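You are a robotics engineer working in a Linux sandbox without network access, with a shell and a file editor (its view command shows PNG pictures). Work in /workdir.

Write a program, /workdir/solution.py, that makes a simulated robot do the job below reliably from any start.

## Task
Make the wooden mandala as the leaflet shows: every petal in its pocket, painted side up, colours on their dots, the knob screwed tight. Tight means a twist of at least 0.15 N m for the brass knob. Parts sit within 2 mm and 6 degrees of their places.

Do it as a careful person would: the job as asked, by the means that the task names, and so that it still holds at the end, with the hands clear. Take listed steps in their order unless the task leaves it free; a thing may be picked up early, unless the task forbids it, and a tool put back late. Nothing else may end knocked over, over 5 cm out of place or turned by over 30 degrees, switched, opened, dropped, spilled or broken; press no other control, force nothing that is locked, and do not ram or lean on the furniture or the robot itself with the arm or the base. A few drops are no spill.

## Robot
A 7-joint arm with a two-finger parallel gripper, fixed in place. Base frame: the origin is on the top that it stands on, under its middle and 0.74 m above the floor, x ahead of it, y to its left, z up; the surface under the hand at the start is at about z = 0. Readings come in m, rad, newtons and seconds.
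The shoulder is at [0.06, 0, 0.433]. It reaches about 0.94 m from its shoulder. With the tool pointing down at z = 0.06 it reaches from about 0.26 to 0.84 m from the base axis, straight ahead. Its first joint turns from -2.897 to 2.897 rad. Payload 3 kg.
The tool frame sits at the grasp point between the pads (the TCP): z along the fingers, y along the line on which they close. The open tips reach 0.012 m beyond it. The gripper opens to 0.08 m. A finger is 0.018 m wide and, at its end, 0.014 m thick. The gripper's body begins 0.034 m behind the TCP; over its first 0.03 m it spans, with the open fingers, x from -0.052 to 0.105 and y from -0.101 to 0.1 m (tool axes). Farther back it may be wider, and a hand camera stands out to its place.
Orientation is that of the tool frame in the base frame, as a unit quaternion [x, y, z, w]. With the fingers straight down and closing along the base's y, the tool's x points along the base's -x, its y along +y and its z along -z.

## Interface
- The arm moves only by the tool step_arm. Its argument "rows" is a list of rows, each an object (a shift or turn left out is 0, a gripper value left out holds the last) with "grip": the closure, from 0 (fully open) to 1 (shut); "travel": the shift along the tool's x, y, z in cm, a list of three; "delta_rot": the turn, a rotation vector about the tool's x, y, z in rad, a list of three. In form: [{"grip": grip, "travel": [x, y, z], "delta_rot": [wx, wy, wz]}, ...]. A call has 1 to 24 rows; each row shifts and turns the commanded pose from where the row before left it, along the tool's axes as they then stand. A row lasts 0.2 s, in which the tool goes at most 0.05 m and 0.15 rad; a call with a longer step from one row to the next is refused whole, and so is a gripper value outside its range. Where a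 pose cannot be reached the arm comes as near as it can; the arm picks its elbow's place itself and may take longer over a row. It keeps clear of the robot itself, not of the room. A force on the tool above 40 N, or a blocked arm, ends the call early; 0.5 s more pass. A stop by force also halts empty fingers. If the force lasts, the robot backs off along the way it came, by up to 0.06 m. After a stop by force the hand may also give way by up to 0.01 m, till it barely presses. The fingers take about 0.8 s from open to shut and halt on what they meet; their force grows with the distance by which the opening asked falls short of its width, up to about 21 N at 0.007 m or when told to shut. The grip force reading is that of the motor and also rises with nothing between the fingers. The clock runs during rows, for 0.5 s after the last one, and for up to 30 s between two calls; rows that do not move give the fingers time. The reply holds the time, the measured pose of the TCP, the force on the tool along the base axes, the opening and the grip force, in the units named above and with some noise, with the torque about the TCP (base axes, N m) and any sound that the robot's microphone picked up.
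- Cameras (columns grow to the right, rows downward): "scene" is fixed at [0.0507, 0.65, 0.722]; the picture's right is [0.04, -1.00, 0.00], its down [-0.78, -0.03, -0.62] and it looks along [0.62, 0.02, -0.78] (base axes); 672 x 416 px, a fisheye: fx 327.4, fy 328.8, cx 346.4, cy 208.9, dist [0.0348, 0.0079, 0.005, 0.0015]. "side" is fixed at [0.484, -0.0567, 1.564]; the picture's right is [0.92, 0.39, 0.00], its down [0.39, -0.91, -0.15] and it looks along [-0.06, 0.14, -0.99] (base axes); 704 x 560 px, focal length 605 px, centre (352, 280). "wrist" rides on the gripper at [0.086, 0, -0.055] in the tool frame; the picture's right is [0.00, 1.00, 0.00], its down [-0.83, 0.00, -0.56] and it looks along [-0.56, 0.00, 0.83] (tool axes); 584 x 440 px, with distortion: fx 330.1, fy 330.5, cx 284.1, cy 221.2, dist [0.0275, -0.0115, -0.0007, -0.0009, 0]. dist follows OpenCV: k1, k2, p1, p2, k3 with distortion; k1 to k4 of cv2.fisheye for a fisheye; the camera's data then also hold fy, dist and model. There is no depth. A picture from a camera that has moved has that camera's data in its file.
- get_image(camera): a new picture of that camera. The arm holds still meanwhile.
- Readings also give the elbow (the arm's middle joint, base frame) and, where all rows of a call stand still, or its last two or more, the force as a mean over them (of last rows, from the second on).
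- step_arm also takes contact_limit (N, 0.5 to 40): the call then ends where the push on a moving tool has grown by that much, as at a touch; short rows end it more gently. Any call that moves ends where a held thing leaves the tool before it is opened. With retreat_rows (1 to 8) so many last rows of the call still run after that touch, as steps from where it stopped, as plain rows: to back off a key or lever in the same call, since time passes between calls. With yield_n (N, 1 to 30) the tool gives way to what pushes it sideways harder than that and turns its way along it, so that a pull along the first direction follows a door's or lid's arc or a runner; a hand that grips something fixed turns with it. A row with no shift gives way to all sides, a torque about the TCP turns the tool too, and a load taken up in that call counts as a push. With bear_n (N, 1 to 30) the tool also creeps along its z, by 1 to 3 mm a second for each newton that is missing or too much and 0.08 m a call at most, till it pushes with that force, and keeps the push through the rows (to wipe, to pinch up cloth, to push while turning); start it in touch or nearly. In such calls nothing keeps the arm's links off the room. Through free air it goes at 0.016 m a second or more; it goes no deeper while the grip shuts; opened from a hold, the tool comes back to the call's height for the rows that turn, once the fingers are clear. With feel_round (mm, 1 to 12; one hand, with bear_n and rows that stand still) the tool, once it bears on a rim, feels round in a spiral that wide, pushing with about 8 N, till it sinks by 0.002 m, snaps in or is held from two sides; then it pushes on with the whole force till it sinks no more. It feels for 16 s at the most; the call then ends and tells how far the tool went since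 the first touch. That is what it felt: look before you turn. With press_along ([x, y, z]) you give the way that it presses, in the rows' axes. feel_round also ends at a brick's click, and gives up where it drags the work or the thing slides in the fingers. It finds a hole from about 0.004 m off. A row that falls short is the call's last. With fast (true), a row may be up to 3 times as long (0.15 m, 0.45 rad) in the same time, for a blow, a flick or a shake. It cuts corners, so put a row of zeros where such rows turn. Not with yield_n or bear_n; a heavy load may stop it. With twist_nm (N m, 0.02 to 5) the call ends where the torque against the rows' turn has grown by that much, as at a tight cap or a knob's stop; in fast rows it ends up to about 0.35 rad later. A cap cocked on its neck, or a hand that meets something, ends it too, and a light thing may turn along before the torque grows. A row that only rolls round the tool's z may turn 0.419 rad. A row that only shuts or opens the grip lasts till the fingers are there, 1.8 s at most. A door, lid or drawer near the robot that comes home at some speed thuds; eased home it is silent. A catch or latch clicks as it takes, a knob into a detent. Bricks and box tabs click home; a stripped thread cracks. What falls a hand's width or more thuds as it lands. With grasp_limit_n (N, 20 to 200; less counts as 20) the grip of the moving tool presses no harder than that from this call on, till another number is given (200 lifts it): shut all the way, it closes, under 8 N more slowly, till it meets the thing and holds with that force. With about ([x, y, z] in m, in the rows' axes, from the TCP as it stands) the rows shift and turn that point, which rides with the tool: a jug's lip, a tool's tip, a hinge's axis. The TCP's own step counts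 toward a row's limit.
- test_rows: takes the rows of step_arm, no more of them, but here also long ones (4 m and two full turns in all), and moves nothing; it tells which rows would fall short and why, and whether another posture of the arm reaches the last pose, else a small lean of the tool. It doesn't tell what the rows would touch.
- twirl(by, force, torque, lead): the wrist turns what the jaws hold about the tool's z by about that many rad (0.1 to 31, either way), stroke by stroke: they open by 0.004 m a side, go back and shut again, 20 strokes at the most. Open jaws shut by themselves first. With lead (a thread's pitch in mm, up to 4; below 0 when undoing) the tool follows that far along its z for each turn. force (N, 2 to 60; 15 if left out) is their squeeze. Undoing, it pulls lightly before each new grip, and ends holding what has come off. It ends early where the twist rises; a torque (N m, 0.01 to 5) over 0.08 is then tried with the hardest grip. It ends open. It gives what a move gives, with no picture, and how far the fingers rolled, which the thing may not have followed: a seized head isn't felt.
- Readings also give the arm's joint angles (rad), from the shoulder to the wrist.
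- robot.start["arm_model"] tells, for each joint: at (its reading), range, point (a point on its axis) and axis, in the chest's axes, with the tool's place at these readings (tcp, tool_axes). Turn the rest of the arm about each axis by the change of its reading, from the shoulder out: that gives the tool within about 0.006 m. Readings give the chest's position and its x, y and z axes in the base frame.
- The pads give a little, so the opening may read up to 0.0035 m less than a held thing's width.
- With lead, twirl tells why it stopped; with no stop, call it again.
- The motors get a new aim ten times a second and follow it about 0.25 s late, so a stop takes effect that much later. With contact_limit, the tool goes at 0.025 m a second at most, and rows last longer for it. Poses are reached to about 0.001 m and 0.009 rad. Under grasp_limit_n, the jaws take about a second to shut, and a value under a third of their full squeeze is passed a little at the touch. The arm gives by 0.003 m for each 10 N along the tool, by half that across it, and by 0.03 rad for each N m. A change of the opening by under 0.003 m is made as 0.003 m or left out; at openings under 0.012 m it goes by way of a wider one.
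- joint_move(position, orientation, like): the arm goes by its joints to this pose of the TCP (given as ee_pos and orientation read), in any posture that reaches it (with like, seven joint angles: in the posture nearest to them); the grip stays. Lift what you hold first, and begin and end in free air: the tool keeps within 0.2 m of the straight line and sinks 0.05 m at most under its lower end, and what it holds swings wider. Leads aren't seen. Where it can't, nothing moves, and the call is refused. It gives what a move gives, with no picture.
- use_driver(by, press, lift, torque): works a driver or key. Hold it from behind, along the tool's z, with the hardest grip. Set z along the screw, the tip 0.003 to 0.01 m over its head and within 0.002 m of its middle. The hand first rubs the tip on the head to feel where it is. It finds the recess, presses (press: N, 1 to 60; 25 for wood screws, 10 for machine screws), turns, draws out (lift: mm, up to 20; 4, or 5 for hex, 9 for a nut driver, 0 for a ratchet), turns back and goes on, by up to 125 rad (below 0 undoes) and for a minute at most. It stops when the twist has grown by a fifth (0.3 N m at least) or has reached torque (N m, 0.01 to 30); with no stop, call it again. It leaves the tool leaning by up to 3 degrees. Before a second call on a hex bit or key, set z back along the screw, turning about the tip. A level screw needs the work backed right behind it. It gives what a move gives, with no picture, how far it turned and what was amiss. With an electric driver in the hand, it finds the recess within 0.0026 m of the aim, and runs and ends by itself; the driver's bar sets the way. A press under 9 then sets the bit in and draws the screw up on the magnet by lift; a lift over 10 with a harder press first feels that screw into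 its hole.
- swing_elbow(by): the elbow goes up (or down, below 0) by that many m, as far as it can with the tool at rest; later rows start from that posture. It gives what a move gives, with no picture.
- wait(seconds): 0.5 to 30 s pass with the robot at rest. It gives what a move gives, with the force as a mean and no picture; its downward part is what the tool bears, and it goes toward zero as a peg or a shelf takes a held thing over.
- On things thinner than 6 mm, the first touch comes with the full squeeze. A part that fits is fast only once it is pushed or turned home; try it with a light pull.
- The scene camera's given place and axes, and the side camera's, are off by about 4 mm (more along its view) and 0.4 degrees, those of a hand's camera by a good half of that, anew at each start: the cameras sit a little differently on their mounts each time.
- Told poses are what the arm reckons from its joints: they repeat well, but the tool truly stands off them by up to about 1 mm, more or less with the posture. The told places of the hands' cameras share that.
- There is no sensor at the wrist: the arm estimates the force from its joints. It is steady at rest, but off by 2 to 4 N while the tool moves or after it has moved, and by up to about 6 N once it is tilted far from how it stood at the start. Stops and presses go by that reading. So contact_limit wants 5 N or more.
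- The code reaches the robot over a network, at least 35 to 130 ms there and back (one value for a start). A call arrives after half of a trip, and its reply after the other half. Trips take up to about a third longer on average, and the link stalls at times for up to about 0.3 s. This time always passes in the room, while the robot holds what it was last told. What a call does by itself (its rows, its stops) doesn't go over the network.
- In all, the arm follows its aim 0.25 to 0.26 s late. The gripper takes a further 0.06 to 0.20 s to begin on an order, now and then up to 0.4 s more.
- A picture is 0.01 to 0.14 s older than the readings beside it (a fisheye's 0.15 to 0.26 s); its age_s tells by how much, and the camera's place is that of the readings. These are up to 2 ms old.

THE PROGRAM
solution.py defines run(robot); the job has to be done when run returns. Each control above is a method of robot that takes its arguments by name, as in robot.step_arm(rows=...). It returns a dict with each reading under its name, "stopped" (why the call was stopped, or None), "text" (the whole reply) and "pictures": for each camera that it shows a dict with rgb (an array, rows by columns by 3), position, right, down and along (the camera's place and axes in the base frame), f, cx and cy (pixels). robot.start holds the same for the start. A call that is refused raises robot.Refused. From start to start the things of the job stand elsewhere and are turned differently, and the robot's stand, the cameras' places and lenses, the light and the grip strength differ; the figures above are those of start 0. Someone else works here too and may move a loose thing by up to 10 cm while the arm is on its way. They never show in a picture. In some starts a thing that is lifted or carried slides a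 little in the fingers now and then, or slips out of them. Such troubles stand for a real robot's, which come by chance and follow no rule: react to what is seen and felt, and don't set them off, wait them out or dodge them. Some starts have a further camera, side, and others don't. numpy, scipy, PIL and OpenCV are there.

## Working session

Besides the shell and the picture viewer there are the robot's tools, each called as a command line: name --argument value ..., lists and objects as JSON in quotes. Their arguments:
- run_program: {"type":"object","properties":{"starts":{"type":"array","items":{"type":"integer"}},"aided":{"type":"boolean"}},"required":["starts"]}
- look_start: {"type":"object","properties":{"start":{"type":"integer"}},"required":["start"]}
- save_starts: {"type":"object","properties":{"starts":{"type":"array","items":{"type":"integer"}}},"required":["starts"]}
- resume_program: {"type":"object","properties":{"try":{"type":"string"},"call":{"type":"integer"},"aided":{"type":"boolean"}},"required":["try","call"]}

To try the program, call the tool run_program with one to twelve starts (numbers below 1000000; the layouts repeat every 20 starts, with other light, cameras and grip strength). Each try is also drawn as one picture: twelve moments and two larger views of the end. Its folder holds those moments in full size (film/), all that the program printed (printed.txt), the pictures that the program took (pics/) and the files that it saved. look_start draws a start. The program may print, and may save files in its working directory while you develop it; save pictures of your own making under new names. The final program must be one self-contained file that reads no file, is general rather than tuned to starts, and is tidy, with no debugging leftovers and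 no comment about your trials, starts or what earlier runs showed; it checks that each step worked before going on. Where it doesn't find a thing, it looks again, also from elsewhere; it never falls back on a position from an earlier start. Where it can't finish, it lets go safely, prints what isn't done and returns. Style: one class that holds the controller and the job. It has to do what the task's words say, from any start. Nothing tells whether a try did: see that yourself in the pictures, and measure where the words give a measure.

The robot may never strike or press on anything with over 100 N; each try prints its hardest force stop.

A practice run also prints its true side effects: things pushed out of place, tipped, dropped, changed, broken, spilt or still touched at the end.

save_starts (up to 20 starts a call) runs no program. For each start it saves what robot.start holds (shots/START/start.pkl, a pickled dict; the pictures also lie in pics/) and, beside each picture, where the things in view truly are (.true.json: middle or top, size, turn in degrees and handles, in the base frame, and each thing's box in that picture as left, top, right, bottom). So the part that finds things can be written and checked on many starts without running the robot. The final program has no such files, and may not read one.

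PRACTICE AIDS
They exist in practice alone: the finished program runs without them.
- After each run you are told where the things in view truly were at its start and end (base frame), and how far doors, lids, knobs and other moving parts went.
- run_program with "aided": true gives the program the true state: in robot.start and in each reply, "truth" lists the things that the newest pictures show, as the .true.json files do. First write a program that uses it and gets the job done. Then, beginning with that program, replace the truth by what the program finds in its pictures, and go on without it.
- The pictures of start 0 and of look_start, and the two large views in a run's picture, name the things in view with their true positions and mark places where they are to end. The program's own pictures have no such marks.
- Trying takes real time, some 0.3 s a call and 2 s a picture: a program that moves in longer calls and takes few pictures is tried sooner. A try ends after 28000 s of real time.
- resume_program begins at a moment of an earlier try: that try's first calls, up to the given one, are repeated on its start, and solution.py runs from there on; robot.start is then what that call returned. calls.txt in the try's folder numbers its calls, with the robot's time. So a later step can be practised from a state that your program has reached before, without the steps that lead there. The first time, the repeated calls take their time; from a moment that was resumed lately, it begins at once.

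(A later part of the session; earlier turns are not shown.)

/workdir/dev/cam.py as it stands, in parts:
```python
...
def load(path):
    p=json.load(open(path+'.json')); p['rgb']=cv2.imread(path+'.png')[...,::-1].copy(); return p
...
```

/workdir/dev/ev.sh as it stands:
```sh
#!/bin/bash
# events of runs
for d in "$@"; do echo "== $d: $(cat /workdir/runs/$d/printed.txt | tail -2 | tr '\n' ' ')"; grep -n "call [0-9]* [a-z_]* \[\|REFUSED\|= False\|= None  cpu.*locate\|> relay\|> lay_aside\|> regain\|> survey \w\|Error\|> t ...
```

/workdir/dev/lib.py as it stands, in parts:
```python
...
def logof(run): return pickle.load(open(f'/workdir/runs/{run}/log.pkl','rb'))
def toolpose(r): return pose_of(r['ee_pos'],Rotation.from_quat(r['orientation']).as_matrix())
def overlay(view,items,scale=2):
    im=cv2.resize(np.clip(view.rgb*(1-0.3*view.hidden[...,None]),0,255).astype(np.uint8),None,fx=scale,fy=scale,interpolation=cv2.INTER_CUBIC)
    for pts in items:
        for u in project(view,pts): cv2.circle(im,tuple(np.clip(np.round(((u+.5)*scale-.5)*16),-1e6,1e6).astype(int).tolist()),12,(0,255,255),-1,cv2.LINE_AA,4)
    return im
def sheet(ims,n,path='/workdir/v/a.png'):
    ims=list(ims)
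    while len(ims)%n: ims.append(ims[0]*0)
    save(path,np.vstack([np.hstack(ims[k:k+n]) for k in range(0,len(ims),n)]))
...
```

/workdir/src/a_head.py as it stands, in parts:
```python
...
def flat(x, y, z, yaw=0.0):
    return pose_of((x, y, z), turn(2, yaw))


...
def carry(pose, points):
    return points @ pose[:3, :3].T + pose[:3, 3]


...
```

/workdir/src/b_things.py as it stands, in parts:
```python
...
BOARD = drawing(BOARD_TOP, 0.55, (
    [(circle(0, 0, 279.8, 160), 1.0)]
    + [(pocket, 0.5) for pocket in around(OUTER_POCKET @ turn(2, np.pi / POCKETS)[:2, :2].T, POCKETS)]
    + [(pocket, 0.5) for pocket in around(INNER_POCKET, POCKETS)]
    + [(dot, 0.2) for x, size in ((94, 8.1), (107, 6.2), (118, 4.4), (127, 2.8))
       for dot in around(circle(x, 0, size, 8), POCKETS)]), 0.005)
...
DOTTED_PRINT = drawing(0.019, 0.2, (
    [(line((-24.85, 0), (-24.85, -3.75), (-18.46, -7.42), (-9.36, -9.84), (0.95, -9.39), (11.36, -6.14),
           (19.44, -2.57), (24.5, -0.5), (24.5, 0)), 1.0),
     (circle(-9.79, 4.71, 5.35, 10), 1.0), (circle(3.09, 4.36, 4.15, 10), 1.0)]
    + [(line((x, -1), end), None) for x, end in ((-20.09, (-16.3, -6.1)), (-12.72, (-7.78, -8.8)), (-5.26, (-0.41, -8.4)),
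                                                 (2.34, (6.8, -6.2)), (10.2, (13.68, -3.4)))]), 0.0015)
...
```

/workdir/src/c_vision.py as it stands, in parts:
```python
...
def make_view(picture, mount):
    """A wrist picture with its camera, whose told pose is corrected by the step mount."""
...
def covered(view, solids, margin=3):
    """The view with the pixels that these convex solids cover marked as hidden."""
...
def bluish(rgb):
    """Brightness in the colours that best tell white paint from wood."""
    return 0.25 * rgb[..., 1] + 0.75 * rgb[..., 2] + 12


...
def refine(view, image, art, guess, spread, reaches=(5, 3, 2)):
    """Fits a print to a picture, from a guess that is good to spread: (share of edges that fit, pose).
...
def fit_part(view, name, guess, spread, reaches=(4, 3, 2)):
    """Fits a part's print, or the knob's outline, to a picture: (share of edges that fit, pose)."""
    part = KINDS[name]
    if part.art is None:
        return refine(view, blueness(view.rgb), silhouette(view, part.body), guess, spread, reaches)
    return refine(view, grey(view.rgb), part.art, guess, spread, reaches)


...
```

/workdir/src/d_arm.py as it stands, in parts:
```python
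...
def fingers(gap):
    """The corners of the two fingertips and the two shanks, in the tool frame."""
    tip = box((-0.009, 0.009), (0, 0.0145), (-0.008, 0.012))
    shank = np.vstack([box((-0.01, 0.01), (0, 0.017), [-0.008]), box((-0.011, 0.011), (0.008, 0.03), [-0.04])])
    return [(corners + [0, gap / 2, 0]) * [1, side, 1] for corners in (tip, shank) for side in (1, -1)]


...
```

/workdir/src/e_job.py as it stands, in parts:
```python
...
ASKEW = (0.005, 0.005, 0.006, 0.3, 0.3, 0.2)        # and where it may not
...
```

run_program --starts '[5,6,8,11]' --aided true

```text
start 5: the program ran to its end; ended at 761 s after 540 calls; force stops 0; side effects: none; picture: runs/015_start5/film.png
truly, at the start (base frame, m): red petal middle [0.338, 0.402, 0.008], turned -25.0 degrees; orange petal middle [0.228, -0.043, 0.008], turned -115.0 degrees; yellow petal middle [0.601, 0.448, 0.008], turned 82.0 degrees; green petal middle [0.327, -0.038, 0.008], turned -5.0 degrees; blue petal middle [0.214, 0.624, 0.008], turned -89.0 degrees; purple petal middle [0.567, -0.109, 0.008], turned -157.0 degrees; pink petal middle [0.355, 0.566, 0.008], turned 103.0 degrees; dotted petal middle [0.245, 0.542, 0.01], turned 16.0 degrees; dotted petal middle [0.314, -0.15, 0.01], turned 138.0 degrees; dotted petal middle [0.232, 0.449, 0.01], turned 35.0 degrees; dotted petal middle [0.178, -0.195, 0.01], turned 18.0 degrees; dotted petal middle [0.485, 0.527, 0.01], turned -130.0 degrees; dotted petal middle [0.404, -0.102, 0.01], turned -98.0 degrees; dotted petal middle [0.356, 0.485, 0.01], turned 77.0 degrees; scalloped disc middle [0.382, -0.259, 0.006], turned -99.0 degrees; brass knob middle [0.493, -0.201, 0.009], turned 149.0 degrees
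truly, at the end (base frame, m): red petal middle [0.402, 0.17, 0.025], turned 0.0 degrees; orange petal middle [0.364, 0.092, 0.025], turned -51.0 degrees; yellow petal middle [0.28, 0.073, 0.025], turned -103.0 degrees; green petal middle [0.212, 0.127, 0.025], turned -154.0 degrees; blue petal middle [0.211, 0.214, 0.025], turned 155.0 degrees; purple petal middle [0.28, 0.268, 0.025], turned 103.0 degrees; pink petal middle [0.364, 0.248, 0.025], turned 51.0 degrees; dotted petal middle [0.313, 0.217, 0.027], turned 77.0 degrees; dotted petal middle [0.313, 0.122, 0.027], turned -77.0 degrees; dotted petal middle [0.253, 0.171, 0.027], turned -180.0 degrees; dotted petal middle [0.272, 0.209, 0.027], turned 129.0 degrees; dotted petal middle [0.272, 0.132, 0.027], turned -128.0 degrees; dotted petal middle [0.346, 0.148, 0.027], turned -26.0 degrees; dotted petal middle [0.346, 0.191, 0.027], turned 27.0 degrees; scalloped disc middle [0.302, 0.171, 0.042], turned -26.0 degrees; brass knob middle [0.493, -0.201, 0.009], turned 149.0 degrees
Not done. I cannot seat: knob.

start 6: the program ran to its end; ended at 3659 s after 2737 calls; force stops 0; side effects: none; picture: runs/015_start6/film.png
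truly, at the start (base frame, m): red petal middle [0.406, 0.04, 0.008], turned -36.0 degrees; orange petal middle [0.214, -0.61, 0.008], turned -11.0 degrees; yellow petal middle [0.399, -0.167, 0.008], turned -8.0 degrees; green petal middle [0.12, -0.435, 0.008], turned -42.0 degrees; blue petal middle [0.578, -0.195, 0.008], turned -83.0 degrees; purple petal middle [-0.018, -0.317, 0.008], turned -67.0 degrees; pink petal middle [0.496, 0.082, 0.008], turned -101.0 degrees; dotted petal middle [0.358, 0.133, 0.01], turned 88.0 degrees; dotted petal middle [0.044, -0.382, 0.01], turned 153.0 degrees; dotted petal middle [0.534, -0.111, 0.01], turned -21.0 degrees; dotted petal middle [-0.117, -0.241, 0.01], turned -32.0 degrees; dotted petal middle [0.214, 0.023, 0.01], turned 14.0 degrees; dotted petal middle [0.029, -0.687, 0.01], turned -113.0 degrees; dotted petal middle [0.377, -0.064, 0.01], turned 73.0 degrees; scalloped disc middle [0.018, -0.584, 0.006], turned 43.0 degrees; brass knob middle [0.041, -0.51, 0.009], turned 117.0 degrees
truly, at the end (base frame, m): red petal middle [0.263, -0.305, 0.025], turned -45.0 degrees; orange petal middle [0.181, -0.335, 0.025], turned -96.0 degrees; yellow petal middle [0.108, -0.288, 0.025], turned -148.0 degrees; green petal middle [0.097, -0.201, 0.025], turned 160.0 degrees; blue petal middle [0.159, -0.14, 0.025], turned 109.0 degrees; purple petal middle [0.245, -0.15, 0.025], turned 58.0 degrees; pink petal middle [0.293, -0.224, 0.025], turned 6.0 degrees; dotted petal middle [0.157, -0.2, 0.027], turned 134.0 degrees; dotted petal middle [0.065, -0.403, 0.01], turned 135.0 degrees; dotted petal middle [0.166, -0.276, 0.027], turned -121.0 degrees; dotted petal middle [-0.02, -0.318, 0.01], turned 134.0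 degrees; dotted petal middle [0.214, 0.023, 0.01], turned 14.0 degrees; dotted petal middle [0.029, -0.687, 0.01], turned -113.0 degrees; dotted petal middle [0.197, -0.187, 0.027], turned 83.0 degrees; scalloped disc middle [0.018, -0.584, 0.006], turned 43.0 degrees; brass knob middle [0.041, -0.51, 0.009], turned 117.0 degrees
Not done. I cannot seat: dotted, dotted, dotted, dotted, dotted.

start 8: the program ran to its end; ended at 512 s after 358 calls; force stops 0; side effects: none; picture: runs/015_start8/film.png
truly, at the start (base frame, m): red petal middle [0.502, 0.436, 0.008], turned -122.0 degrees; orange petal middle [0.231, -0.034, 0.008], turned -172.0 degrees; yellow petal middle [0.397, 0.575, 0.008], turned 169.0 degrees; green petal middle [0.369, -0.16, 0.008], turned -65.0 degrees; blue petal middle [0.269, 0.372, 0.008], turned -111.0 degrees; purple petal middle [0.225, -0.108, 0.008], turned -16.0 degrees; pink petal middle [0.216, 0.635, 0.008], turned 87.0 degrees; dotted petal middle [0.146, 0.396, 0.01], turned 114.0 degrees; dotted petal middle [0.351, -0.058, 0.01], turned 113.0 degrees; dotted petal middle [0.256, 0.522, 0.01], turned -78.0 degrees; dotted petal middle [0.082, -0.144, 0.01], turned -3.0 degrees; dotted petal middle [0.404, 0.366, 0.01], turned 112.0 degrees; dotted petal middle [0.538, -0.109, 0.01], turned -115.0 degrees; dotted petal middle [0.047, 0.502, 0.01], turned -81.0 degrees; scalloped disc middle [0.468, -0.226, 0.006], turned -12.0 degrees; brass knob middle [0.424, -0.079, 0.009], turned -97.0 degrees
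truly, at the end (base frame, m): red petal middle [0.403, 0.17, 0.025], turned 0.0 degrees; orange petal middle [0.364, 0.092, 0.025], turned -52.0 degrees; yellow petal middle [0.279, 0.072, 0.025], turned -103.0 degrees; green petal middle [0.212, 0.126, 0.025], turned -154.0 degrees; blue petal middle [0.211, 0.214, 0.025], turned 154.0 degrees; purple petal middle [0.279, 0.268, 0.025], turned 103.0 degrees; pink petal middle [0.364, 0.249, 0.025], turned 52.0 degrees; dotted petal middle [0.313, 0.217, 0.027], turned 77.0 degrees; dotted petal middle [0.253, 0.171, 0.027], turned -180.0 degrees; dotted petal middle [0.271, 0.132, 0.027], turned -128.0 degrees; dotted petal middle [0.082, -0.144, 0.01], turned -3.0 degrees; dotted petal middle [0.346, 0.191, 0.027], turned 26.0 degrees; dotted petal middle [0.346, 0.148, 0.027], turned -26.0 degrees; dotted petal middle [0.272, 0.209, 0.027], turned 129.0 degrees; scalloped disc middle [0.468, -0.226, 0.006], turned -12.0 degrees; brass knob middle [0.424, -0.079, 0.009], turned -97.0 degrees
Not done. I cannot seat: dotted.

start 11: the program ran to its end; ended at 714 s after 506 calls; force stops 0; side effects: none; picture: runs/015_start11/film.png
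truly, at the start (base frame, m): red petal middle [0.219, 0.298, 0.008], turned -137.0 degrees; orange petal middle [0.547, -0.221, 0.008], turned 52.0 degrees; yellow petal middle [0.1, 0.257, 0.008], turned -96.0 degrees; green petal middle [0.355, -0.122, 0.008], turned -106.0 degrees; blue petal middle [0.506, 0.367, 0.008], turned 133.0 degrees; purple petal middle [0.076, -0.148, 0.008], turned 30.0 degrees; pink petal middle [0.322, 0.296, 0.008], turned -10.0 degrees; dotted petal middle [0.407, 0.386, 0.01], turned -106.0 degrees; dotted petal middle [0.256, -0.16, 0.01], turned 13.0 degrees; dotted petal middle [0.286, 0.473, 0.01], turned 96.0 degrees; dotted petal middle [0.222, -0.292, 0.01], turned 29.0 degrees; dotted petal middle [0.236, 0.438, 0.01], turned 105.0 degrees; dotted petal middle [0.348, -0.198, 0.01], turned -22.0 degrees; dotted petal middle [0.153, 0.497, 0.01], turned -93.0 degrees; scalloped disc middle [0.401, -0.299, 0.006], turned 93.0 degrees; brass knob middle [0.311, -0.298, 0.009], turned 168.0 degrees
truly, at the end (base frame, m): red petal middle [0.402, 0.07, 0.025], turned 0.0 degrees; orange petal middle [0.364, -0.008, 0.025], turned -51.0 degrees; yellow petal middle [0.28, -0.028, 0.025], turned -103.0 degrees; green petal middle [0.211, 0.027, 0.025], turned -154.0 degrees; blue petal middle [0.212, 0.114, 0.025], turned 154.0 degrees; purple petal middle [0.279, 0.168, 0.025], turned 103.0 degrees; pink petal middle [0.365, 0.148, 0.025], turned 52.0 degrees; dotted petal middle [0.313, 0.022, 0.027], turned -77.0 degrees; dotted petal middle [0.271, 0.108, 0.027], turned 128.0 degrees; dotted petal middle [0.346, 0.091, 0.027], turned 25.0 degrees; dotted petal middle [0.253, 0.07, 0.027], turned 180.0 degrees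; dotted petal middle [0.346, 0.049, 0.027], turned -25.0 degrees; dotted petal middle [0.272, 0.032, 0.027], turned -128.0 degrees; dotted petal middle [0.313, 0.118, 0.027], turned 77.0 degrees; scalloped disc middle [0.302, 0.071, 0.042], turned -103.0 degrees; brass knob middle [0.279, -0.216, 0.009], turned 169.0 degrees
Not done. I cannot seat: knob.
```

```bash
cd /workdir; N=14 dev/ev.sh 015_start5 015_start11 015_start8; N=40 dev/ev.sh 015_start6
```

```text
== 015_start5: Not done. I cannot seat: knob. 
89: > relay  @79.8
108: call 64 step_arm [0.1571, 0.374, 0.0182] F [2.1, -1.2, -0.4] [0.1, 0.15, -0.11] gap 0.0417 31.8 row 6: TOUCH 
247: - confirm  view = False cpu 0.4
248: < pick_up = False cpu 0.6
250: > survey purple @230.0
294: call 195 step_arm [0.2813, 0.2609, 0.0416] F [-0.5, 0.4, 2.1] [-0.04, -0.09, 0.07] gap 0.0409 32.1 row 5: TOUCH 
295: call 196 step_arm [0.2813, 0.2611, 0.0416] F [1.4, -1.3, 0.4] [0.04, 0.07, 0.03] gap 0.0409 32.6 row 2: TOUCH 
305: call 200 step_arm [0.2796, 0.2647, 0.0627] F [1.3, 0.1, -0.5] [-0.08, 0.07, 0.06] gap 0.0409 32.0 row 8: TOUCH 
356: call 242 joint_move [0.2888, 0.3793, 0.0756] F [0.5, 0.1, 0.9] [0.11, -0.08, 0.03] gap 0.0 25.2 the held thing left the tool; the commanded pose is now the measured o ['stopped: the held thing left the too
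357: - travel [ 0.59 0.433 0.001 2.793 0.007 -0.085 0.133] = False cpu 0.0
358: < insert = False cpu 0.0
375: call 255 step_arm [0.347, 0.1907, 0.0719] F [-0.1, -0.2, 0.1] [0.13, -0.06, 0.03] gap 0.0224 32.2 row 6: TOUCH 
473: REFUSED joint_move it found no way there; nothing moved
480: call 349 step_arm [0.2531, 0.1696, 0.0419] F [-0.6, 1.1, 1.4] [-0.13, -0.15, 0.1] gap 0.0224 31.8 row 6: TOUCH 
== 015_start11: Not done. I cannot seat: knob. 
75: REFUSED joint_move it found no way there; nothing moved
76: REFUSED joint_move it found no way there; nothing moved
77: REFUSED joint_move it found no way there; nothing moved
78: REFUSED joint_move it found no way there; nothing moved
79: REFUSED joint_move it found no way there; nothing moved
80: REFUSED joint_move it found no way there; nothing moved
81: REFUSED joint_move it found no way there; nothing moved
82: REFUSED joint_move it found no way there; nothing moved
83: REFUSED joint_move it found no way there; nothing moved
84: - travel [ 0.183 0.581 0.246 2.665 2.539 -0.256 -2.568] = False cpu 0.1
85: < insert = False cpu 0.1
86: > lay_aside @65.3
141: REFUSED joint_move it found no way there; nothing moved
246: > relay  @241.9
== 015_start8: Not done. I cannot seat: dotted. 
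71: REFUSED joint_move it found no way there; nothing moved
96: > relay  @80.3
443: > relay  @418.7
519: > relay  @461.7
565: > relay  @465.6
609: > survey dotted @468.6
650: > survey dotted @494.1
678:< fit = False cpu 12.0
== 015_start6: Not done. I cannot seat: dotted, dotted, dotted, dotted, dotted. 
110: call 72 step_arm [0.1129, -0.285, 0.0396] F [0.9, -0.9, 0.5] [0.1, 0.09, 0.02] gap 0.041 22.0 row 8: TOUCH 
111: call 73 step_arm [0.1128, -0.2851, 0.0394] F [0.9, -0.9, 0.5] [0.0, 0.18, -0.02] gap 0.041 22.2 row 4: TOUCH 
182: call 132 step_arm [0.2574, -0.301, 0.04] F [-0.7, 1.1, 1.9] [0.01, -0.05, 0.01] gap 0.041 21.8 row 5: TOUCH 
183: call 133 step_arm [0.2574, -0.3009, 0.04] F [-0.6, 1.2, 2.1] [-0.06, -0.08, 0.04] gap 0.041 21.9 row 4: TOUCH 
208: REFUSED joint_move it found no way there; nothing moved
327: call 253 step_arm [0.157, -0.2001, 0.0409] F [-0.6, -0.2, 0.9] [-0.11, -0.19, 0.03] gap 0.0225 21.8 row 8: TOUCH 
328: call 254 step_arm [0.1569, -0.2002, 0.0407] F [-0.4, -0.1, 1.1] [-0.12, -0.09, 0.0] gap 0.0225 22.2 row 4: TOUCH 
335: call 263 step_arm [0.1569, -0.1999, 0.0409] F [-0.8, -0.4, 1.3] [-0.04, -0.12, 0.01] gap 0.0225 22.4 row 8: TOUCH 
336: call 264 step_arm [0.157, -0.1999, 0.0409] F [-1.4, -0.3, 0.8] [-0.09, -0.17, -0.05] gap 0.0225 21.9 row 3: TOUCH 
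343: call 273 step_arm [0.1577, -0.2006, 0.0414] F [0.6, -1.4, 2.6] [0.16, 0.08, -0.01] gap 0.0225 21.7 row 7: TOUCH 
344: call 274 step_arm [0.1576, -0.2006, 0.0413] F [-0.3, -0.8, 0.8] [0.04, 0.01, 0.0] gap 0.0225 22.2 row 3: TOUCH 
351: call 283 step_arm [0.1575, -0.201, 0.0414] F [-1.0, -1.5, 1.5] [-0.01, -0.18, -0.04] gap 0.0225 22.1 row 7: TOUCH 
352: call 284 step_arm [0.1568, -0.2006, 0.0412] F [-1.6, -1.0, 0.8] [-0.02, -0.16, -0.09] gap 0.0225 21.5 row 4: TOUCH 
359: call 293 step_arm [0.158, -0.2008, 0.0417] F [-0.1, -0.3, -0.4] [0.07, -0.18, -0.05] gap 0.0225 22.2 row 5: TOUCH 
360: call 294 step_arm [0.158, -0.2008, 0.0415] F [-0.7, -0.2, 0.5] [-0.07, -0.26, 0.02] gap 0.0225 22.3 row 4: TOUCH 
367: call 301 step_arm [0.1578, -0.2007, 0.0419] F [-1.3, 1.7, 1.8] [-0.29, -0.31, -0.04] gap 0.0225 22.1 row 7: TOUCH 
368: call 302 step_arm [0.1579, -0.2009, 0.0418] F [-1.5, 1.5, 3.0] [-0.36, -0.17, -0.03] gap 0.0225 22.3 row 4: TOUCH 
370: < insert = False cpu 0.8
371: > lay_aside @424.6
393: call 326 step_arm [0.1578, -0.1988, 0.0416] F [-1.0, 0.3, 2.6] [-0.07, -0.17, -0.11] gap 0.0224 22.1 row 7: TOUCH 
394: call 327 step_arm [0.1572, -0.1991, 0.0408] F [-2.3, -0.6, 2.6] [0.04, -0.24, 0.01] gap 0.0224 21.6 row 4: TOUCH 
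401: call 336 step_arm [0.1576, -0.2, 0.0412] F [-0.6, -0.1, 0.3] [-0.1, -0.15, 0.0] gap 0.0225 22.3 row 7: TOUCH 
402: call 337 step_arm [0.1575, -0.1998, 0.041] F [-0.5, 0.0, 0.0] [0.04, -0.04, -0.05] gap 0.0225 22.2 row 4: TOUCH 
409: call 344 step_arm [0.1583, -0.2002, 0.0414] F [-2.1, -1.0, -0.4] [0.1, -0.33, 0.08] gap 0.0225 21.5 row 7: TOUCH 
410: call 345 step_arm [0.1582, -0.2002, 0.0414] F [-2.0, -0.7, -0.6] [0.04, -0.23, 0.04] gap 0.0225 21.8 row 3: TOUCH 
417: call 354 step_arm [0.1587, -0.2004, 0.0419] F [-1.9, 0.2, 2.2] [-0.17, -0.24, -0.01] gap 0.0224 21.5 row 6: TOUCH 
418: call 355 step_arm [0.1586, -0.2004, 0.0417] F [-2.2, 0.6, 1.6] [-0.16, -0.33, -0.04] gap 0.0224 22.0 row 4: TOUCH 
425: call 364 step_arm [0.1585, -0.2003, 0.0421] F [-1.6, 0.3, 1.2] [-0.12, -0.28, -0.05] gap 0.0224 21.7 row 5: TOUCH 
426: call 365 step_arm [0.1584, -0.2002, 0.0417] F [-1.3, 0.5, 1.2] [-0.09, -0.13, -0.07] gap 0.0225 21.9 row 4: TOUCH 
433: call 373 step_arm [0.1577, -0.1994, 0.0417] F [-1.3, 1.1, 0.4] [-0.13, -0.11, -0.03] gap 0.0225 22.2 row 7: TOUCH 
434: call 374 step_arm [0.1577, -0.1994, 0.0415] F [-1.9, 0.5, 0.8] [-0.12, -0.22, -0.1] gap 0.0225 21.8 row 4: TOUCH 
436: < insert = False cpu 0.9
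437: > lay_aside @522.8
477: REFUSED joint_move it found no way there; nothing moved
484: call 423 step_arm [0.156, -0.1996, 0.0407] F [-1.2, 0.7, 1.9] [-0.13, -0.23, 0.02] gap 0.0224 22.4 row 7: TOUCH 
485: call 424 step_arm [0.1557, -0.1993, 0.0403] F [-1.1, 1.3, 1.4] [-0.29, -0.12, -0.1] gap 0.0224 21.8 row 4: TOUCH 
492: call 433 step_arm [0.1571, -0.2005, 0.0413] F [-2.4, 1.9, -0.4] [-0.35, -0.3, 0.01] gap 0.0224 22.0 row 7: TOUCH 
493: call 434 step_arm [0.1565, -0.2001, 0.041] F [-2.8, 2.4, 0.1] [-0.39, -0.33, 0.06] gap 0.0224 22.0 row 4: TOUCH 
500: call 443 step_arm [0.1567, -0.1997, 0.0416] F [-2.9, -0.4, 0.4] [0.02, -0.47, 0.01] gap 0.0224 21.6 row 7: TOUCH 
501: call 444 step_arm [0.1566, -0.1995, 0.0412] F [-2.5, 0.2, 0.1] [-0.16, -0.33, -0.03] gap 0.0224 21.5 row 3: TOUCH 
```

```bash
cd /workdir/runs; for d in 010_start3 015_start5 015_start6 015_start8 015_start11; do echo $d $(ls $d/pics | grep -c png) pics; ls -l --time-style=full-iso $d/pics/*.png | awk '{print $7}' | sort | sed -n '1p;$p'; ls -l --time-style=full-iso $d/trace.txt $d/solution.py $d/film.png| awk '{print $7,$9}'; grep -o "^[<>] .*cpu [0-9.]*" $d/trace.txt | awk '{s+=$NF} END {print "cpu",s}'; done; du -sh .; df -h . | tail -1
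```

```text
010_start3 82 pics
00:00:00.000000000
00:00:00.000000000
00:00:00.000000000 010_start3/film.png
15:22:41.921069128 010_start3/solution.py
15:34:51.582653810 010_start3/trace.txt
cpu 41.2
015_start5 121 pics
00:00:00.000000000
00:00:00.000000000
00:00:00.000000000 015_start5/film.png
16:11:30.338024424 015_start5/solution.py
16:26:08.709310505 015_start5/trace.txt
cpu 69.8
015_start6 434 pics
00:00:00.000000000
00:00:00.000000000
00:00:00.000000000 015_start6/film.png
16:11:31.211284690 015_start6/solution.py
17:36:44.214670711 015_start6/trace.txt
cpu 169.4
015_start8 79 pics
00:00:00.000000000
00:00:00.000000000
00:00:00.000000000 015_start8/film.png
16:11:30.547026388 015_start8/solution.py
16:21:54.549221183 015_start8/trace.txt
cpu 54.4
015_start11 85 pics
00:00:00.000000000
00:00:00.000000000
00:00:00.000000000 015_start11/film.png
16:11:30.199936665 015_start11/solution.py
16:25:26.503146751 015_start11/trace.txt
cpu 60.3
1.2G	.
/dev/vda        252G  2.9G   79G   4% /
```

```bash
cd /workdir/runs; sed -n '/> fit knob/,$p' 015_start5/trace.txt | cut -c1-200 | head -40; sed -n '/> fit knob/,$p' 015_start11/trace.txt | cut -c1-200 | head -30; sed -n '430,470p' 015_start8/trace.txt | cut -c1-220
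```

```text
> fit knob @597.0
  > locate knob @597.0
      - travel [-0.438  0.551 -0.003  2.191  0.04   0.696  0.048] = True  cpu 0.1
        pic 77 call 439
    - look_at [ 0.491 -0.2    0.01 ] 0.19 = view  cpu 0.2
        fit knob 0.53 <492.4 -201.9 -0.4 y0.0 l0.0> [ 1.6  0.4 -0.2 -0.  -0.   0. ]
        fit knob 0.60 <492.5 -202.0 -1.0 y0.0 l0.0> [ 3.4 -0.7 -6.9 -0.  -0.   0. ]
    - note_parts view False = None knob(491,-202) cpu 0.4
      - travel [-0.45   0.438  0.051  2.307 -0.448  0.629 -0.532] = True  cpu 0.0
        pic 78 call 441
    - look_at [ 0.491 -0.202  0.01 ] 0.22 = view  cpu 0.1
        fit knob 0.79 <492.5 -201.5 -0.3 y0.0 l0.0> [ 1.8  0.8 -0.1  0.  -0.   0. ]
    - note_parts view False = None knob*(492,-202) cpu 0.4
  < locate = {name=knob pose=<492.5 -201.5 -0.3 y0.0 l0.0> exact=True misses=1}  cpu 1.1
  - choose_grip {name=knob pose=<492.5 -201.5 -0.3 y0.0 l0.0> exact=True misses=1} list8 = {cost=1.194 grip=<0.0 0.0 13.8 y180.0 l180.0> width=0.02824 opening=0.04124 pose=<301.3 169.8 48.0 y-70.5 l0.
  > pick_up {name=knob pose=<492.5 -201.5 -0.3 y0.0 l0.0> exact=True misses=1} {cost=1.194 grip=<0.0 0.0 13.8 y180.0 l180.0> width=0.02824 opening=0.04124 pose=<301.3 169.8 48.0 y-70.5 l0.0> rise=[0. 
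    - travel [-0.432  0.627 -0.002  2.37   0.01   0.145 -0.443] = True  cpu 0.0
      pic 79 call 444
        fit knob 0.48 <492.3 -201.5 -0.5 y-0.0 l0.0> [-0.2  0.1 -0.2  0.   0.  -0. ]
          fit knob 0.38 <492.0 -201.5 -0.4 y0.0 l0.0> [ 1.3  0.8 -0.3  0.   0.   0. ]
          fit knob 0.59 <492.6 -201.4 -1.5 y-0.0 l0.0> [ 6.5  0.9 -7.4  0.   0.  -0. ]
      - note_parts view False = None knob(491,-202) cpu 0.4
    - confirm {name=knob pose=<490.7 -202.3 -0.1 y0.0 l0.0> exact=False misses=1} view = False  cpu 0.4
  < pick_up = False  cpu 0.4
  > locate knob @609.0
      - travel [-0.434  0.453 -0.038  2.267  0.279  0.693  0.338] = True  cpu 0.0
        pic 80 call 447
    - look_at [ 0.491 -0.202  0.01 ] 0.22 = view  cpu 0.1
        fit knob 0.63 <492.1 -202.4 -0.3 y-0.0 l0.0> [ 1.4 -0.1 -0.2 -0.  -0.  -0. ]
        fit knob 0.52 <491.8 -202.2 1.0 y-0.0 l0.0> [ 2.1 -1.6 -4.8 -0.  -0.  -0. ]
    - note_parts view False = None knob(491,-202) cpu 0.4
      - travel [-0.362  0.319 -0.106  2.466 -0.817  0.321 -1.257] = True  cpu 0.0
        pic 81 call 449
    - look_at [ 0.491 -0.202  0.01 ] 0.25 = view  cpu 0.1
        fit knob 0.63 <491.5 -201.1 -0.2 y-0.0 l0.0> [ 0.7  1.2 -0.   0.  -0.  -0. ]
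        fit knob 0.66 <492.0 -202.9 5.5 y-0.0 l0.0> [ 1.3  1.3 -0.3  0.  -0.  -0. ]
    - note_parts view False = None knob(491,-202) cpu 0.4
    > survey knob @616.0
            posture off [-0.17  0.    0.18  0.   -0.01 -0.    0.01] [0.5  0.06 0.1  2.5  0.04 1.17 0.05]
        - travel [0.5   0.06  0.096 2.505 0.039 1.173 0.048] = True  cpu 0.2
> fit knob @573.7
  > locate knob @573.7
  < locate = {name=knob pose=<310.0 -298.3 -1.1 y-0.0 l0.0> exact=True misses=0}  cpu 0.0
  - choose_grip {name=knob pose=<310.0 -298.3 -1.1 y-0.0 l0.0> exact=True misses=0} list8 = {cost=1.27 grip=<0.0 0.0 13.8 y112.5 l180.0> width=0.028 opening=0.041 pose=<301.9 70.3 48.2 y-160.9 l0.1> r
  > pick_up {name=knob pose=<310.0 -298.3 -1.1 y-0.0 l0.0> exact=True misses=0} {cost=1.27 grip=<0.0 0.0 13.8 y112.5 l180.0> width=0.028 opening=0.041 pose=<301.9 70.3 48.2 y-160.9 l0.1> rise=[0.    0
    - travel [-0.875  0.551 -0.001  2.634 -0.01  -0.044  0.313] = True  cpu 0.0
      pic 68 call 416
        fit knob 0.70 <312.0 -298.8 -1.4 y-0.0 l0.0> [ 1.9 -0.5 -0.3  0.  -0.   0. ]
          fit knob 0.59 <312.1 -299.1 -0.3 y0.0 l0.0> [ 1.  -1.6 -0.3  0.   0.   0. ]
          fit knob 0.74 <312.3 -299.5 -2.1 y0.0 l0.0> [ 3.  -6.2 -8.1  0.   0.   0. ]
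      - note_parts view False = None knob*(312,-299) dotted(416,-13) cpu 0.4
    - confirm {name=knob pose=<312.3 -299.5 -2.1 y0.0 l0.0> exact=True misses=0} view = False  cpu 0.5
  < pick_up = False  cpu 0.5
  > locate knob @579.5
  < locate = {name=knob pose=<312.3 -299.5 -2.1 y0.0 l0.0> exact=True misses=0}  cpu 0.0
  - choose_grip {name=knob pose=<312.3 -299.5 -2.1 y0.0 l0.0> exact=True misses=0} list8 = None  cpu 0.1
  > relay {name=knob pose=<312.3 -299.5 -2.1 y0.0 l0.0> exact=True misses=0} @579.5
    - choose_grip {name=knob pose=<279.2 -217.2 -0.0 y0.0 l0.0> exact=False misses=0} list8 = {cost=1.491 grip=<0.0 0.0 13.8 y180.0 l180.0> width=0.02824 opening=0.04124 pose=<301.9 70.3 48.2 y64.1 l0
    - choose_grip {name=knob pose=<312.3 -299.5 -2.1 y0.0 l0.0> exact=True misses=0} [[0.7457 <279.2 -217.2 -0.0 y0.0 l0.0> None]] = {cost=1.431 grip=<-0.0 -0.0 16.2 y135.0 l171.4> width=0.02824 openi
    > pick_up {name=knob pose=<312.3 -299.5 -2.1 y0.0 l0.0> exact=True misses=0} {cost=1.431 grip=<-0.0 -0.0 16.2 y135.0 l171.4> width=0.02824 opening=0.04124 pose=<279.2 -217.2 -0.0 y0.0 l0.0> rise=[
      - travel [-0.862  0.535 -0.01   2.552 -0.038  0.204 -0.047] = True  cpu 0.0
        pic 69 call 418
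          fit knob 0.87 <312.7 -299.3 -2.4 y0.0 l0.0> [ 0.5  0.2 -0.2  0.   0.   0. ]
      - confirm {name=knob pose=<312.7 -299.3 -2.4 y0.0 l0.0> exact=True misses=0} view = True  cpu 0.0
        shut 0.0266 41.7
    < pick_up = True  cpu 0.1
    > put_down <279.2 -217.2 -0.0 y0.0 l0.0> @589.0
      - travel [-0.777  0.452  0.001  2.796  0.019  0.045 -0.011] = True  cpu 0.0
    < put_down = True  cpu 0.0
  < relay = None  cpu 0.9
  - track_board view = True <301.0 170.8 0.5 y-25.9 l0.1> cpu 0.0
      fit dotted 0.99 <270.7 209.3 17.9 y128.3 l0.2> [ 0.2 -0.2  0.3 -0.4  4.7 -3.2]
  - sits {name=dotted pose=<-44.0 21.2 17.0 y154.3 l0.0> filled=True} view = True  cpu 0.0
< fit = True  cpu 1.7
> fit dotted @411.0
  > locate dotted @411.0
      - travel [-1.784  0.516  0.341  2.695  2.551 -0.251  0.7  ] = True  cpu 0.1
        pic 55 call 296
    - look_at [ 0.052 -0.121  0.01 ] 0.19 = view  cpu 0.1
        fit dotted 0.99 <81.6 -144.0 1.0 y-3.0 l0.2> [ -0.   -0.7   0.6   4.3   0.4 -51.6]
    - note_parts view False = None disc*(467,-226) knob(422,-81) dotted(545,-116) dotted*(82,-144) dotted(52,-121) cpu 0.5
  < locate = {name=dotted pose=<81.6 -144.0 1.0 y-3.0 l0.0> exact=True misses=0}  cpu 0.6
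  - choose_grip {name=dotted pose=<81.6 -144.0 1.0 y-3.0 l0.0> exact=True misses=0} [[1.287 <344.9 149.5 17.5 y-25.9 l0.1> {name=dotted pose=<48.8 0.0 17.0 y0.0 l0.0> filled=False}] [1.121 <311.8 123.2 17.5 y-77.3 l0.1> 
  > relay {name=dotted pose=<81.6 -144.0 1.0 y-3.0 l0.0> exact=True misses=0} @418.7
    - choose_grip {name=dotted pose=<207.1 -271.3 0.4 y-3.0 l0.0> exact=False misses=0} [[1.287 <344.9 149.5 17.5 y-25.9 l0.1> {name=dotted pose=<48.8 0.0 17.0 y0.0 l0.0> filled=False}] [1.121 <311.8 123.2 17.5 y-77.3 l0
    - choose_grip {name=dotted pose=<207.1 -271.3 0.4 y42.0 l0.0> exact=False misses=0} [[1.287 <344.9 149.5 17.5 y-25.9 l0.1> {name=dotted pose=<48.8 0.0 17.0 y0.0 l0.0> filled=False}] [1.121 <311.8 123.2 17.5 y-77.3 l0
    - choose_grip {name=dotted pose=<207.1 -271.3 0.4 y87.0 l0.0> exact=False misses=0} [[1.287 <344.9 149.5 17.5 y-25.9 l0.1> {name=dotted pose=<48.8 0.0 17.0 y0.0 l0.0> filled=False}] [1.121 <311.8 123.2 17.5 y-77.3 l0
    - choose_grip {name=dotted pose=<207.1 -271.3 0.4 y132.0 l0.0> exact=False misses=0} [[1.287 <344.9 149.5 17.5 y-25.9 l0.1> {name=dotted pose=<48.8 0.0 17.0 y0.0 l0.0> filled=False}] [1.121 <311.8 123.2 17.5 y-77.3 l
    - choose_grip {name=dotted pose=<207.1 -271.3 0.4 y177.0 l0.0> exact=False misses=0} [[1.287 <344.9 149.5 17.5 y-25.9 l0.1> {name=dotted pose=<48.8 0.0 17.0 y0.0 l0.0> filled=False}] [1.121 <311.8 123.2 17.5 y-77.3 l
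    - choose_grip {name=dotted pose=<207.1 -271.3 0.4 y-138.0 l0.0> exact=False misses=0} [[1.287 <344.9 149.5 17.5 y-25.9 l0.1> {name=dotted pose=<48.8 0.0 17.0 y0.0 l0.0> filled=False}] [1.121 <311.8 123.2 17.5 y-77.3 
    - choose_grip {name=dotted pose=<207.1 -271.3 0.4 y-93.0 l0.0> exact=False misses=0} [[1.287 <344.9 149.5 17.5 y-25.9 l0.1> {name=dotted pose=<48.8 0.0 17.0 y0.0 l0.0> filled=False}] [1.121 <311.8 123.2 17.5 y-77.3 l
    - choose_grip {name=dotted pose=<207.1 -271.3 0.4 y-48.0 l0.0> exact=False misses=0} [[1.287 <344.9 149.5 17.5 y-25.9 l0.1> {name=dotted pose=<48.8 0.0 17.0 y0.0 l0.0> filled=False}] [1.121 <311.8 123.2 17.5 y-77.3 l
    - choose_grip {name=dotted pose=<81.6 -144.0 1.0 y-3.0 l0.0> exact=True misses=0} list8 = None  cpu 0.2
    - choose_grip {name=dotted pose=<327.1 -151.3 0.4 y-3.0 l0.0> exact=False misses=0} [[1.287 <344.9 149.5 17.5 y-25.9 l0.1> {name=dotted pose=<48.8 0.0 17.0 y0.0 l0.0> filled=False}] [1.121 <311.8 123.2 17.5 y-77.3 l0
    - choose_grip {name=dotted pose=<327.1 -151.3 0.4 y42.0 l0.0> exact=False misses=0} [[1.287 <344.9 149.5 17.5 y-25.9 l0.1> {name=dotted pose=<48.8 0.0 17.0 y0.0 l0.0> filled=False}] [1.121 <311.8 123.2 17.5 y-77.3 l0
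    - choose_grip {name=dotted pose=<327.1 -151.3 0.4 y87.0 l0.0> exact=False misses=0} [[1.287 <344.9 149.5 17.5 y-25.9 l0.1> {name=dotted pose=<48.8 0.0 17.0 y0.0 l0.0> filled=False}] [1.121 <311.8 123.2 17.5 y-77.3 l0
    - choose_grip {name=dotted pose=<327.1 -151.3 0.4 y132.0 l0.0> exact=False misses=0} [[1.287 <344.9 149.5 17.5 y-25.9 l0.1> {name=dotted pose=<48.8 0.0 17.0 y0.0 l0.0> filled=False}] [1.121 <311.8 123.2 17.5 y-77.3 l
    - choose_grip {name=dotted pose=<327.1 -151.3 0.4 y177.0 l0.0> exact=False misses=0} [[1.287 <344.9 149.5 17.5 y-25.9 l0.1> {name=dotted pose=<48.8 0.0 17.0 y0.0 l0.0> filled=False}] [1.121 <311.8 123.2 17.5 y-77.3 l
    - choose_grip {name=dotted pose=<327.1 -151.3 0.4 y-138.0 l0.0> exact=False misses=0} [[1.287 <344.9 149.5 17.5 y-25.9 l0.1> {name=dotted pose=<48.8 0.0 17.0 y0.0 l0.0> filled=False}] [1.121 <311.8 123.2 17.5 y-77.3 
    - choose_grip {name=dotted pose=<327.1 -151.3 0.4 y-93.0 l0.0> exact=False misses=0} [[1.287 <344.9 149.5 17.5 y-25.9 l0.1> {name=dotted pose=<48.8 0.0 17.0 y0.0 l0.0> filled=False}] [1.121 <311.8 123.2 17.5 y-77.3 l
    - choose_grip {name=dotted pose=<327.1 -151.3 0.4 y-48.0 l0.0> exact=False misses=0} [[1.287 <344.9 149.5 17.5 y-25.9 l0.1> {name=dotted pose=<48.8 0.0 17.0 y0.0 l0.0> filled=False}] [1.121 <311.8 123.2 17.5 y-77.3 l
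    - choose_grip {name=dotted pose=<81.6 -144.0 1.0 y-3.0 l0.0> exact=True misses=0} list8 = None  cpu 0.2
    - choose_grip {name=dotted pose=<367.1 -151.3 0.4 y-3.0 l0.0> exact=False misses=0} [[1.287 <344.9 149.5 17.5 y-25.9 l0.1> {name=dotted pose=<48.8 0.0 17.0 y0.0 l0.0> filled=False}] [1.121 <311.8 123.2 17.5 y-77.3 l0
    - choose_grip {name=dotted pose=<367.1 -151.3 0.4 y42.0 l0.0> exact=False misses=0} [[1.287 <344.9 149.5 17.5 y-25.9 l0.1> {name=dotted pose=<48.8 0.0 17.0 y0.0 l0.0> filled=False}] [1.121 <311.8 123.2 17.5 y-77.3 l0
    - choose_grip {name=dotted pose=<367.1 -151.3 0.4 y87.0 l0.0> exact=False misses=0} [[1.287 <344.9 149.5 17.5 y-25.9 l0.1> {name=dotted pose=<48.8 0.0 17.0 y0.0 l0.0> filled=False}] [1.121 <311.8 123.2 17.5 y-77.3 l0
    - choose_grip {name=dotted pose=<367.1 -151.3 0.4 y132.0 l0.0> exact=False misses=0} [[1.287 <344.9 149.5 17.5 y-25.9 l0.1> {name=dotted pose=<48.8 0.0 17.0 y0.0 l0.0> filled=False}] [1.121 <311.8 123.2 17.5 y-77.3 l
    - choose_grip {name=dotted pose=<367.1 -151.3 0.4 y177.0 l0.0> exact=False misses=0} [[1.287 <344.9 149.5 17.5 y-25.9 l0.1> {name=dotted pose=<48.8 0.0 17.0 y0.0 l0.0> filled=False}] [1.121 <311.8 123.2 17.5 y-77.3 l
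    - choose_grip {name=dotted pose=<367.1 -151.3 0.4 y-138.0 l0.0> exact=False misses=0} [[1.287 <344.9 149.5 17.5 y-25.9 l0.1> {name=dotted pose=<48.8 0.0 17.0 y0.0 l0.0> filled=False}] [1.121 <311.8 123.2 17.5 y-77.3 
    - choose_grip {name=dotted pose=<367.1 -151.3 0.4 y-93.0 l0.0> exact=False misses=0} [[1.287 <344.9 149.5 17.5 y-25.9 l0.1> {name=dotted pose=<48.8 0.0 17.0 y0.0 l0.0> filled=False}] [1.121 <311.8 123.2 17.5 y-77.3 l
    - choose_grip {name=dotted pose=<367.1 -151.3 0.4 y-48.0 l0.0> exact=False misses=0} [[1.287 <344.9 149.5 17.5 y-25.9 l0.1> {name=dotted pose=<48.8 0.0 17.0 y0.0 l0.0> filled=False}] [1.121 <311.8 123.2 17.5 y-77.3 l
    - choose_grip {name=dotted pose=<81.6 -144.0 1.0 y-3.0 l0.0> exact=True misses=0} list8 = None  cpu 0.2
```

```bash
cd /workdir/runs; grep "< calibrate" 015_*/trace.txt | cut -c1-140; sed -n '103,118p;316,346p' 015_start6/trace.txt | cut -c1-190; sed -n '66,75p' 015_start11/trace.txt | cut -c1-260
```

```text
015_start11/trace.txt:< calibrate = None [ 0.5224  3.1763 -0.3059 -1.7286 -6.4632  3.6414] <302.2 70.1 -0.0 y-25.9 l0.0> ['red', 'pink', 'pu
015_start5/trace.txt:< calibrate = None [-0.1898 -0.774   0.2777 -2.992   2.6772 -2.7278] <301.4 169.7 -0.1 y-25.6 l0.0> ['red', 'pink', 'pu
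015_start6/trace.txt:< calibrate = None [-0.6078  1.9723 -1.5293 -0.5831 -0.5862 -2.2035] <192.3 -234.7 0.2 y-19.3 l0.0> ['pink', 'purple', 
015_start8/trace.txt:< calibrate = None [ 1.7911 -0.2182 -1.5492 -5.8811  0.0926  1.0071] <301.3 170.5 0.4 y-25.8 l0.0> ['red', 'pink', 'pur
  > insert {cost=1.145 grip=<-7.0 0.0 19.2 y180.0 l180.0> width=0.0412 opening=0.0542 pose=<107.6 -288.0 17.2 y-147.9 l0.1> rise=[0.    0.    0.052] fall=[0.    0.    0.052]} @107.2
    - travel [-1.066  0.46  -0.016  2.684  1.8    0.008 -0.299] = True  cpu 0.0
      pic 19 call 65
        fit yellow 1.00 <107.2 -287.7 69.9 y-148.1 l0.4> [ 0.1 -0.3 -0.1  0.1  6.5 -4.3]
    - track_held view = True <-7.0 -0.3 18.5 y-179.9 l179.8> world <107.2 -287.7 69.9 y-148.1 l0.4> cpu 0.0
    - track_board view = True <192.0 -234.7 0.3 y-19.3 l0.0> cpu 0.0
    - close_in <113.2 -284.6 43.2 y32.3 l179.8> = True [ 0.   -0.05  0.51  3.26 -2.63 -7.69] cpu 0.0
        call 72 step_arm [0.1129, -0.285, 0.0396] F [0.9, -0.9, 0.5] [0.1, 0.09, 0.02] gap 0.041 22.0 stopped in row 8: the force on the tool changed by as much as was aske 
        call 73 step_arm [0.1128, -0.2851, 0.0394] F [0.9, -0.9, 0.5] [0.0, 0.18, -0.02] gap 0.041 22.2 stopped in row 4: the force on the tool changed by as much as was aske 
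    - feel_to <113.6 -284.4 35.6 y32.5 l179.6> 0.001 = False  cpu 0.0
      pic 20 call 75
        fit yellow 1.00 <108.6 -287.5 69.0 y-148.1 l3.7> [-0.7 -0.5 -0.4  1.2 65.2 -2.4]
    - track_held view = True <-6.3 -0.8 18.9 y-179.7 l176.1> world <108.6 -287.5 69.0 y-148.1 l3.7> cpu 0.0
    - track_board view = True <191.7 -234.6 0.2 y-19.4 l0.0> cpu 0.0
    - close_in <113.5 -284.5 43.1 y32.3 l176.1> = True [ 0.32 -0.35  0.08 -5.12  2.23 -1.82] cpu 0.0
  < insert = True  cpu 0.3
        fit dotted 0.98 <-116.8 -240.6 -0.5 y-32.3 l0.3> [ 0.8  0.  -0.1  0.9 -4.9 -1. ]
    - confirm {name=dotted pose=<-116.8 -240.6 -0.5 y-32.3 l0.0> exact=True misses=0} view = True  cpu 0.0
      shut 0.0225 21.6
  < pick_up = True  cpu 0.4
  > insert {cost=2.82 grip=<1.5 0.0 19.6 y180.0 l180.0> width=0.023 opening=0.036 pose=<158.0 -200.2 17.2 y134.9 l0.1> rise=[0.    0.    0.052] fall=[0.    0.    0.052]} @356.0
    - travel [-1.437  0.449  0.058  2.723 -2.468  0.038 -1.272] = True  cpu 0.0
      pic 46 call 248
        fit dotted 0.98 <156.2 -199.1 69.8 y134.8 l1.0> [  1.6   0.8   0.3   8.  -15.5   2.8]
    - track_held view = True <-0.0 0.8 19.0 y179.8 l178.9> world <156.2 -199.1 69.8 y134.8 l1.0> cpu 0.0
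    - track_board view = True <191.4 -235.2 0.6 y-19.3 l0.0> cpu 0.0
    - close_in <157.2 -200.0 44.2 y-45.2 l178.9> = True [ 0.04  0.14  0.64  3.4  -0.18  1.35] cpu 0.0
        call 253 step_arm [0.157, -0.2001, 0.0409] F [-0.6, -0.2, 0.9] [-0.11, -0.19, 0.03] gap 0.0225 21.8 stopped in row 8: the force on the tool changed by as much as was aske 
        call 254 step_arm [0.1569, -0.2002, 0.0407] F [-0.4, -0.1, 1.1] [-0.12, -0.09, 0.0] gap 0.0225 22.2 stopped in row 4: the force on the tool changed by as much as was aske 
    - feel_to <157.0 -200.2 37.3 y-45.1 l178.8> 0.001 = False  cpu 0.0
      pic 47 call 256
        fit dotted 0.99 <157.7 -200.1 68.9 y135.3 l1.6> [-0.1 -0.4 -0.9 -5.9 26.6 -2.8]
    - track_held view = True <0.0 0.4 19.9 y180.0 l179.4> world <157.7 -200.1 68.9 y135.3 l1.6> cpu 0.0
    - track_board view = True <191.6 -234.9 0.0 y-19.3 l0.0> cpu 0.0
    - close_in <157.4 -200.3 44.4 y-45.1 l179.4> = True [-0.63  0.47  0.49 -0.06  0.67 -5.71] cpu 0.0
        call 263 step_arm [0.1569, -0.1999, 0.0409] F [-0.8, -0.4, 1.3] [-0.04, -0.12, 0.01] gap 0.0225 22.4 stopped in row 8: the force on the tool changed by as much as was aske 
        call 264 step_arm [0.157, -0.1999, 0.0409] F [-1.4, -0.3, 0.8] [-0.09, -0.17, -0.05] gap 0.0225 21.9 stopped in row 3: the force on the tool changed by as much as was aske 
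    - feel_to <156.9 -200.9 36.9 y-45.3 l179.5> 0.001 = False  cpu 0.0
      pic 48 call 266
        fit dotted 0.99 <157.9 -199.9 69.1 y134.7 l0.1> [-0.  -0.6 -0.2  1.9  1.7 -0.2]
    - track_held view = True <0.1 -0.2 20.1 y180.0 l179.2> world <157.9 -199.9 69.1 y134.7 l0.1> cpu 0.0
    - track_board view = True <192.1 -234.5 -0.1 y-19.3 l0.0> cpu 0.0
    - close_in <157.5 -200.4 44.5 y-45.1 l179.3> = True [-0.24  0.15 -0.06  4.38 -8.83 -4.41] cpu 0.0
        call 273 step_arm [0.1577, -0.2006, 0.0414] F [0.6, -1.4, 2.6] [0.16, 0.08, -0.01] gap 0.0225 21.7 stopped in row 7: the force on the tool changed by as much as was aske 
        call 274 step_arm [0.1576, -0.2006, 0.0413] F [-0.3, -0.8, 0.8] [0.04, 0.01, 0.0] gap 0.0225 22.2 stopped in row 3: the force on the tool changed by as much as was aske 
    - feel_to <158.1 -200.9 37.4 y-44.5 l178.8> 0.001 = False  cpu 0.0
      pic 49 call 276
  > pick_up {name=green pose=<355.4 -121.6 -0.6 y-106.1 l0.0> exact=True misses=0} {cost=2.204 grip=<-7.0 0.0 21.3 y-0.0 l162.8> width=0.0412 opening=0.0542 pose=<212.2 26.8 17.6 y-154.4 l0.0> rise=[0.    0.    0.052] fall=[0.    0.    0.052]} @43.7
        posture off [-0.05 -0.01  0.06  0.03 -0.13 -0.03  0.13] [ 0.16  0.68 -0.09  2.46  2.05 -0.25 -3.25]
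    - travel [ 0.164  0.679 -0.091  2.458  2.052 -0.251 -3.252] = True  cpu 0.0
      pic 12 call 30
        fit green 1.00 <355.3 -121.8 -0.4 y-106.1 l0.1> [ 0.2  0.   0.2  0.3 -1.3 -0. ]
    - confirm {name=green pose=<355.3 -121.8 -0.4 y-106.1 l0.0> exact=True misses=0} view = True  cpu 0.0
      shut 0.0407 41.7
  < pick_up = True  cpu 0.1
  > insert {cost=2.204 grip=<-7.0 0.0 21.3 y-0.0 l162.8> width=0.0412 opening=0.0542 pose=<212.2 26.8 17.6 y-154.4 l0.0> rise=[0.    0.    0.052] fall=[0.    0.    0.052]} @56.1
        REFUSED joint_move it found no way there; nothing moved
```

```bash
cd /workdir/dev; cat > w8.py <<'E'
from lib import *
L=logof('015_start6'); st=pickle.load(open('../runs/015_start6/state.pkl','rb'))
print(L[47][3][:3]); print(L[47][1]['text'])
ims=[]
for k in (46,47):
    n,r,p,t=L[k]; v=make_view(p,st['mount']); T=toolpose(r)
    b=flat(.1916,-.2349,0.0002,np.radians(-19.3)); v=covered(v,[carry(T,c) for c in fingers(r['finger_gap'])],4)
    q,b=refine(v,bluish(v.rgb),BOARD,b,(0.005, 0.005, 0.0006, 0.001, 0.001, 0.05), (10, 4, 2))
    q2,pp=fit_part(v,'dotted',flat(.157,-.2,.069,np.radians(135)),ASKEW,(8,4,2)); print(q,q2)
    ims.append(overlay(v,[carry(b,BOARD.points),carry(pp,DOTTED_PRINT.points)],2)[100:,200:1000])
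sheet(ims,2)
E
python w8.py
```

```text
[{'name': 'red petal', 'centre': [0.263, -0.306, 0.025], 'size': [0.061, 0.042, 0.016], 'yaw': -45.0, 'tilt': 0, 'foot_top_z': [0.017, 0.033]}, {'name': 'orange petal', 'centre': [0.181, -0.335, 0.025], 'size': [0.061, 0.042, 0.016], 'yaw': -96.0, 'tilt': 0, 'foot_top_z': [0.017, 0.033]}, {'name': 'yellow petal', 'centre': [0.108, -0.288, 0.025], 'size': [0.061, 0.042, 0.016], 'yaw': -148.0, 'tilt': 0, 'foot_top_z': [0.017, 0.033]}]
clock: 368.9
ee_pos: [0.1576, -0.1997, 0.0888]
orientation: [0.925, -0.381, 0.01, -0.002]
force: [-1.6, 1.1, 1.7]
moment: [-0.25, -0.2, -0.05]
finger_gap: 0.0225
grasp_force: 22.0
joint angles: [-1.525, 0.454, 0.122, 2.728, -2.478, 0.054, -1.297]
elbow: [0.0799, -0.211, 0.6809]
joints allow a turn about the tool's z of: [4.363, -2.793]
chest position: [-0.0, -0.0003, 0.4331]
chest axes: [[1.0, 0.0, 0.0], [0.0, 1.0, 0.0], [0.0, 0.0, 1.0]]
0.7454068241469817 0.9809523809523809
0.7531806615776081 0.9901960784313726
```

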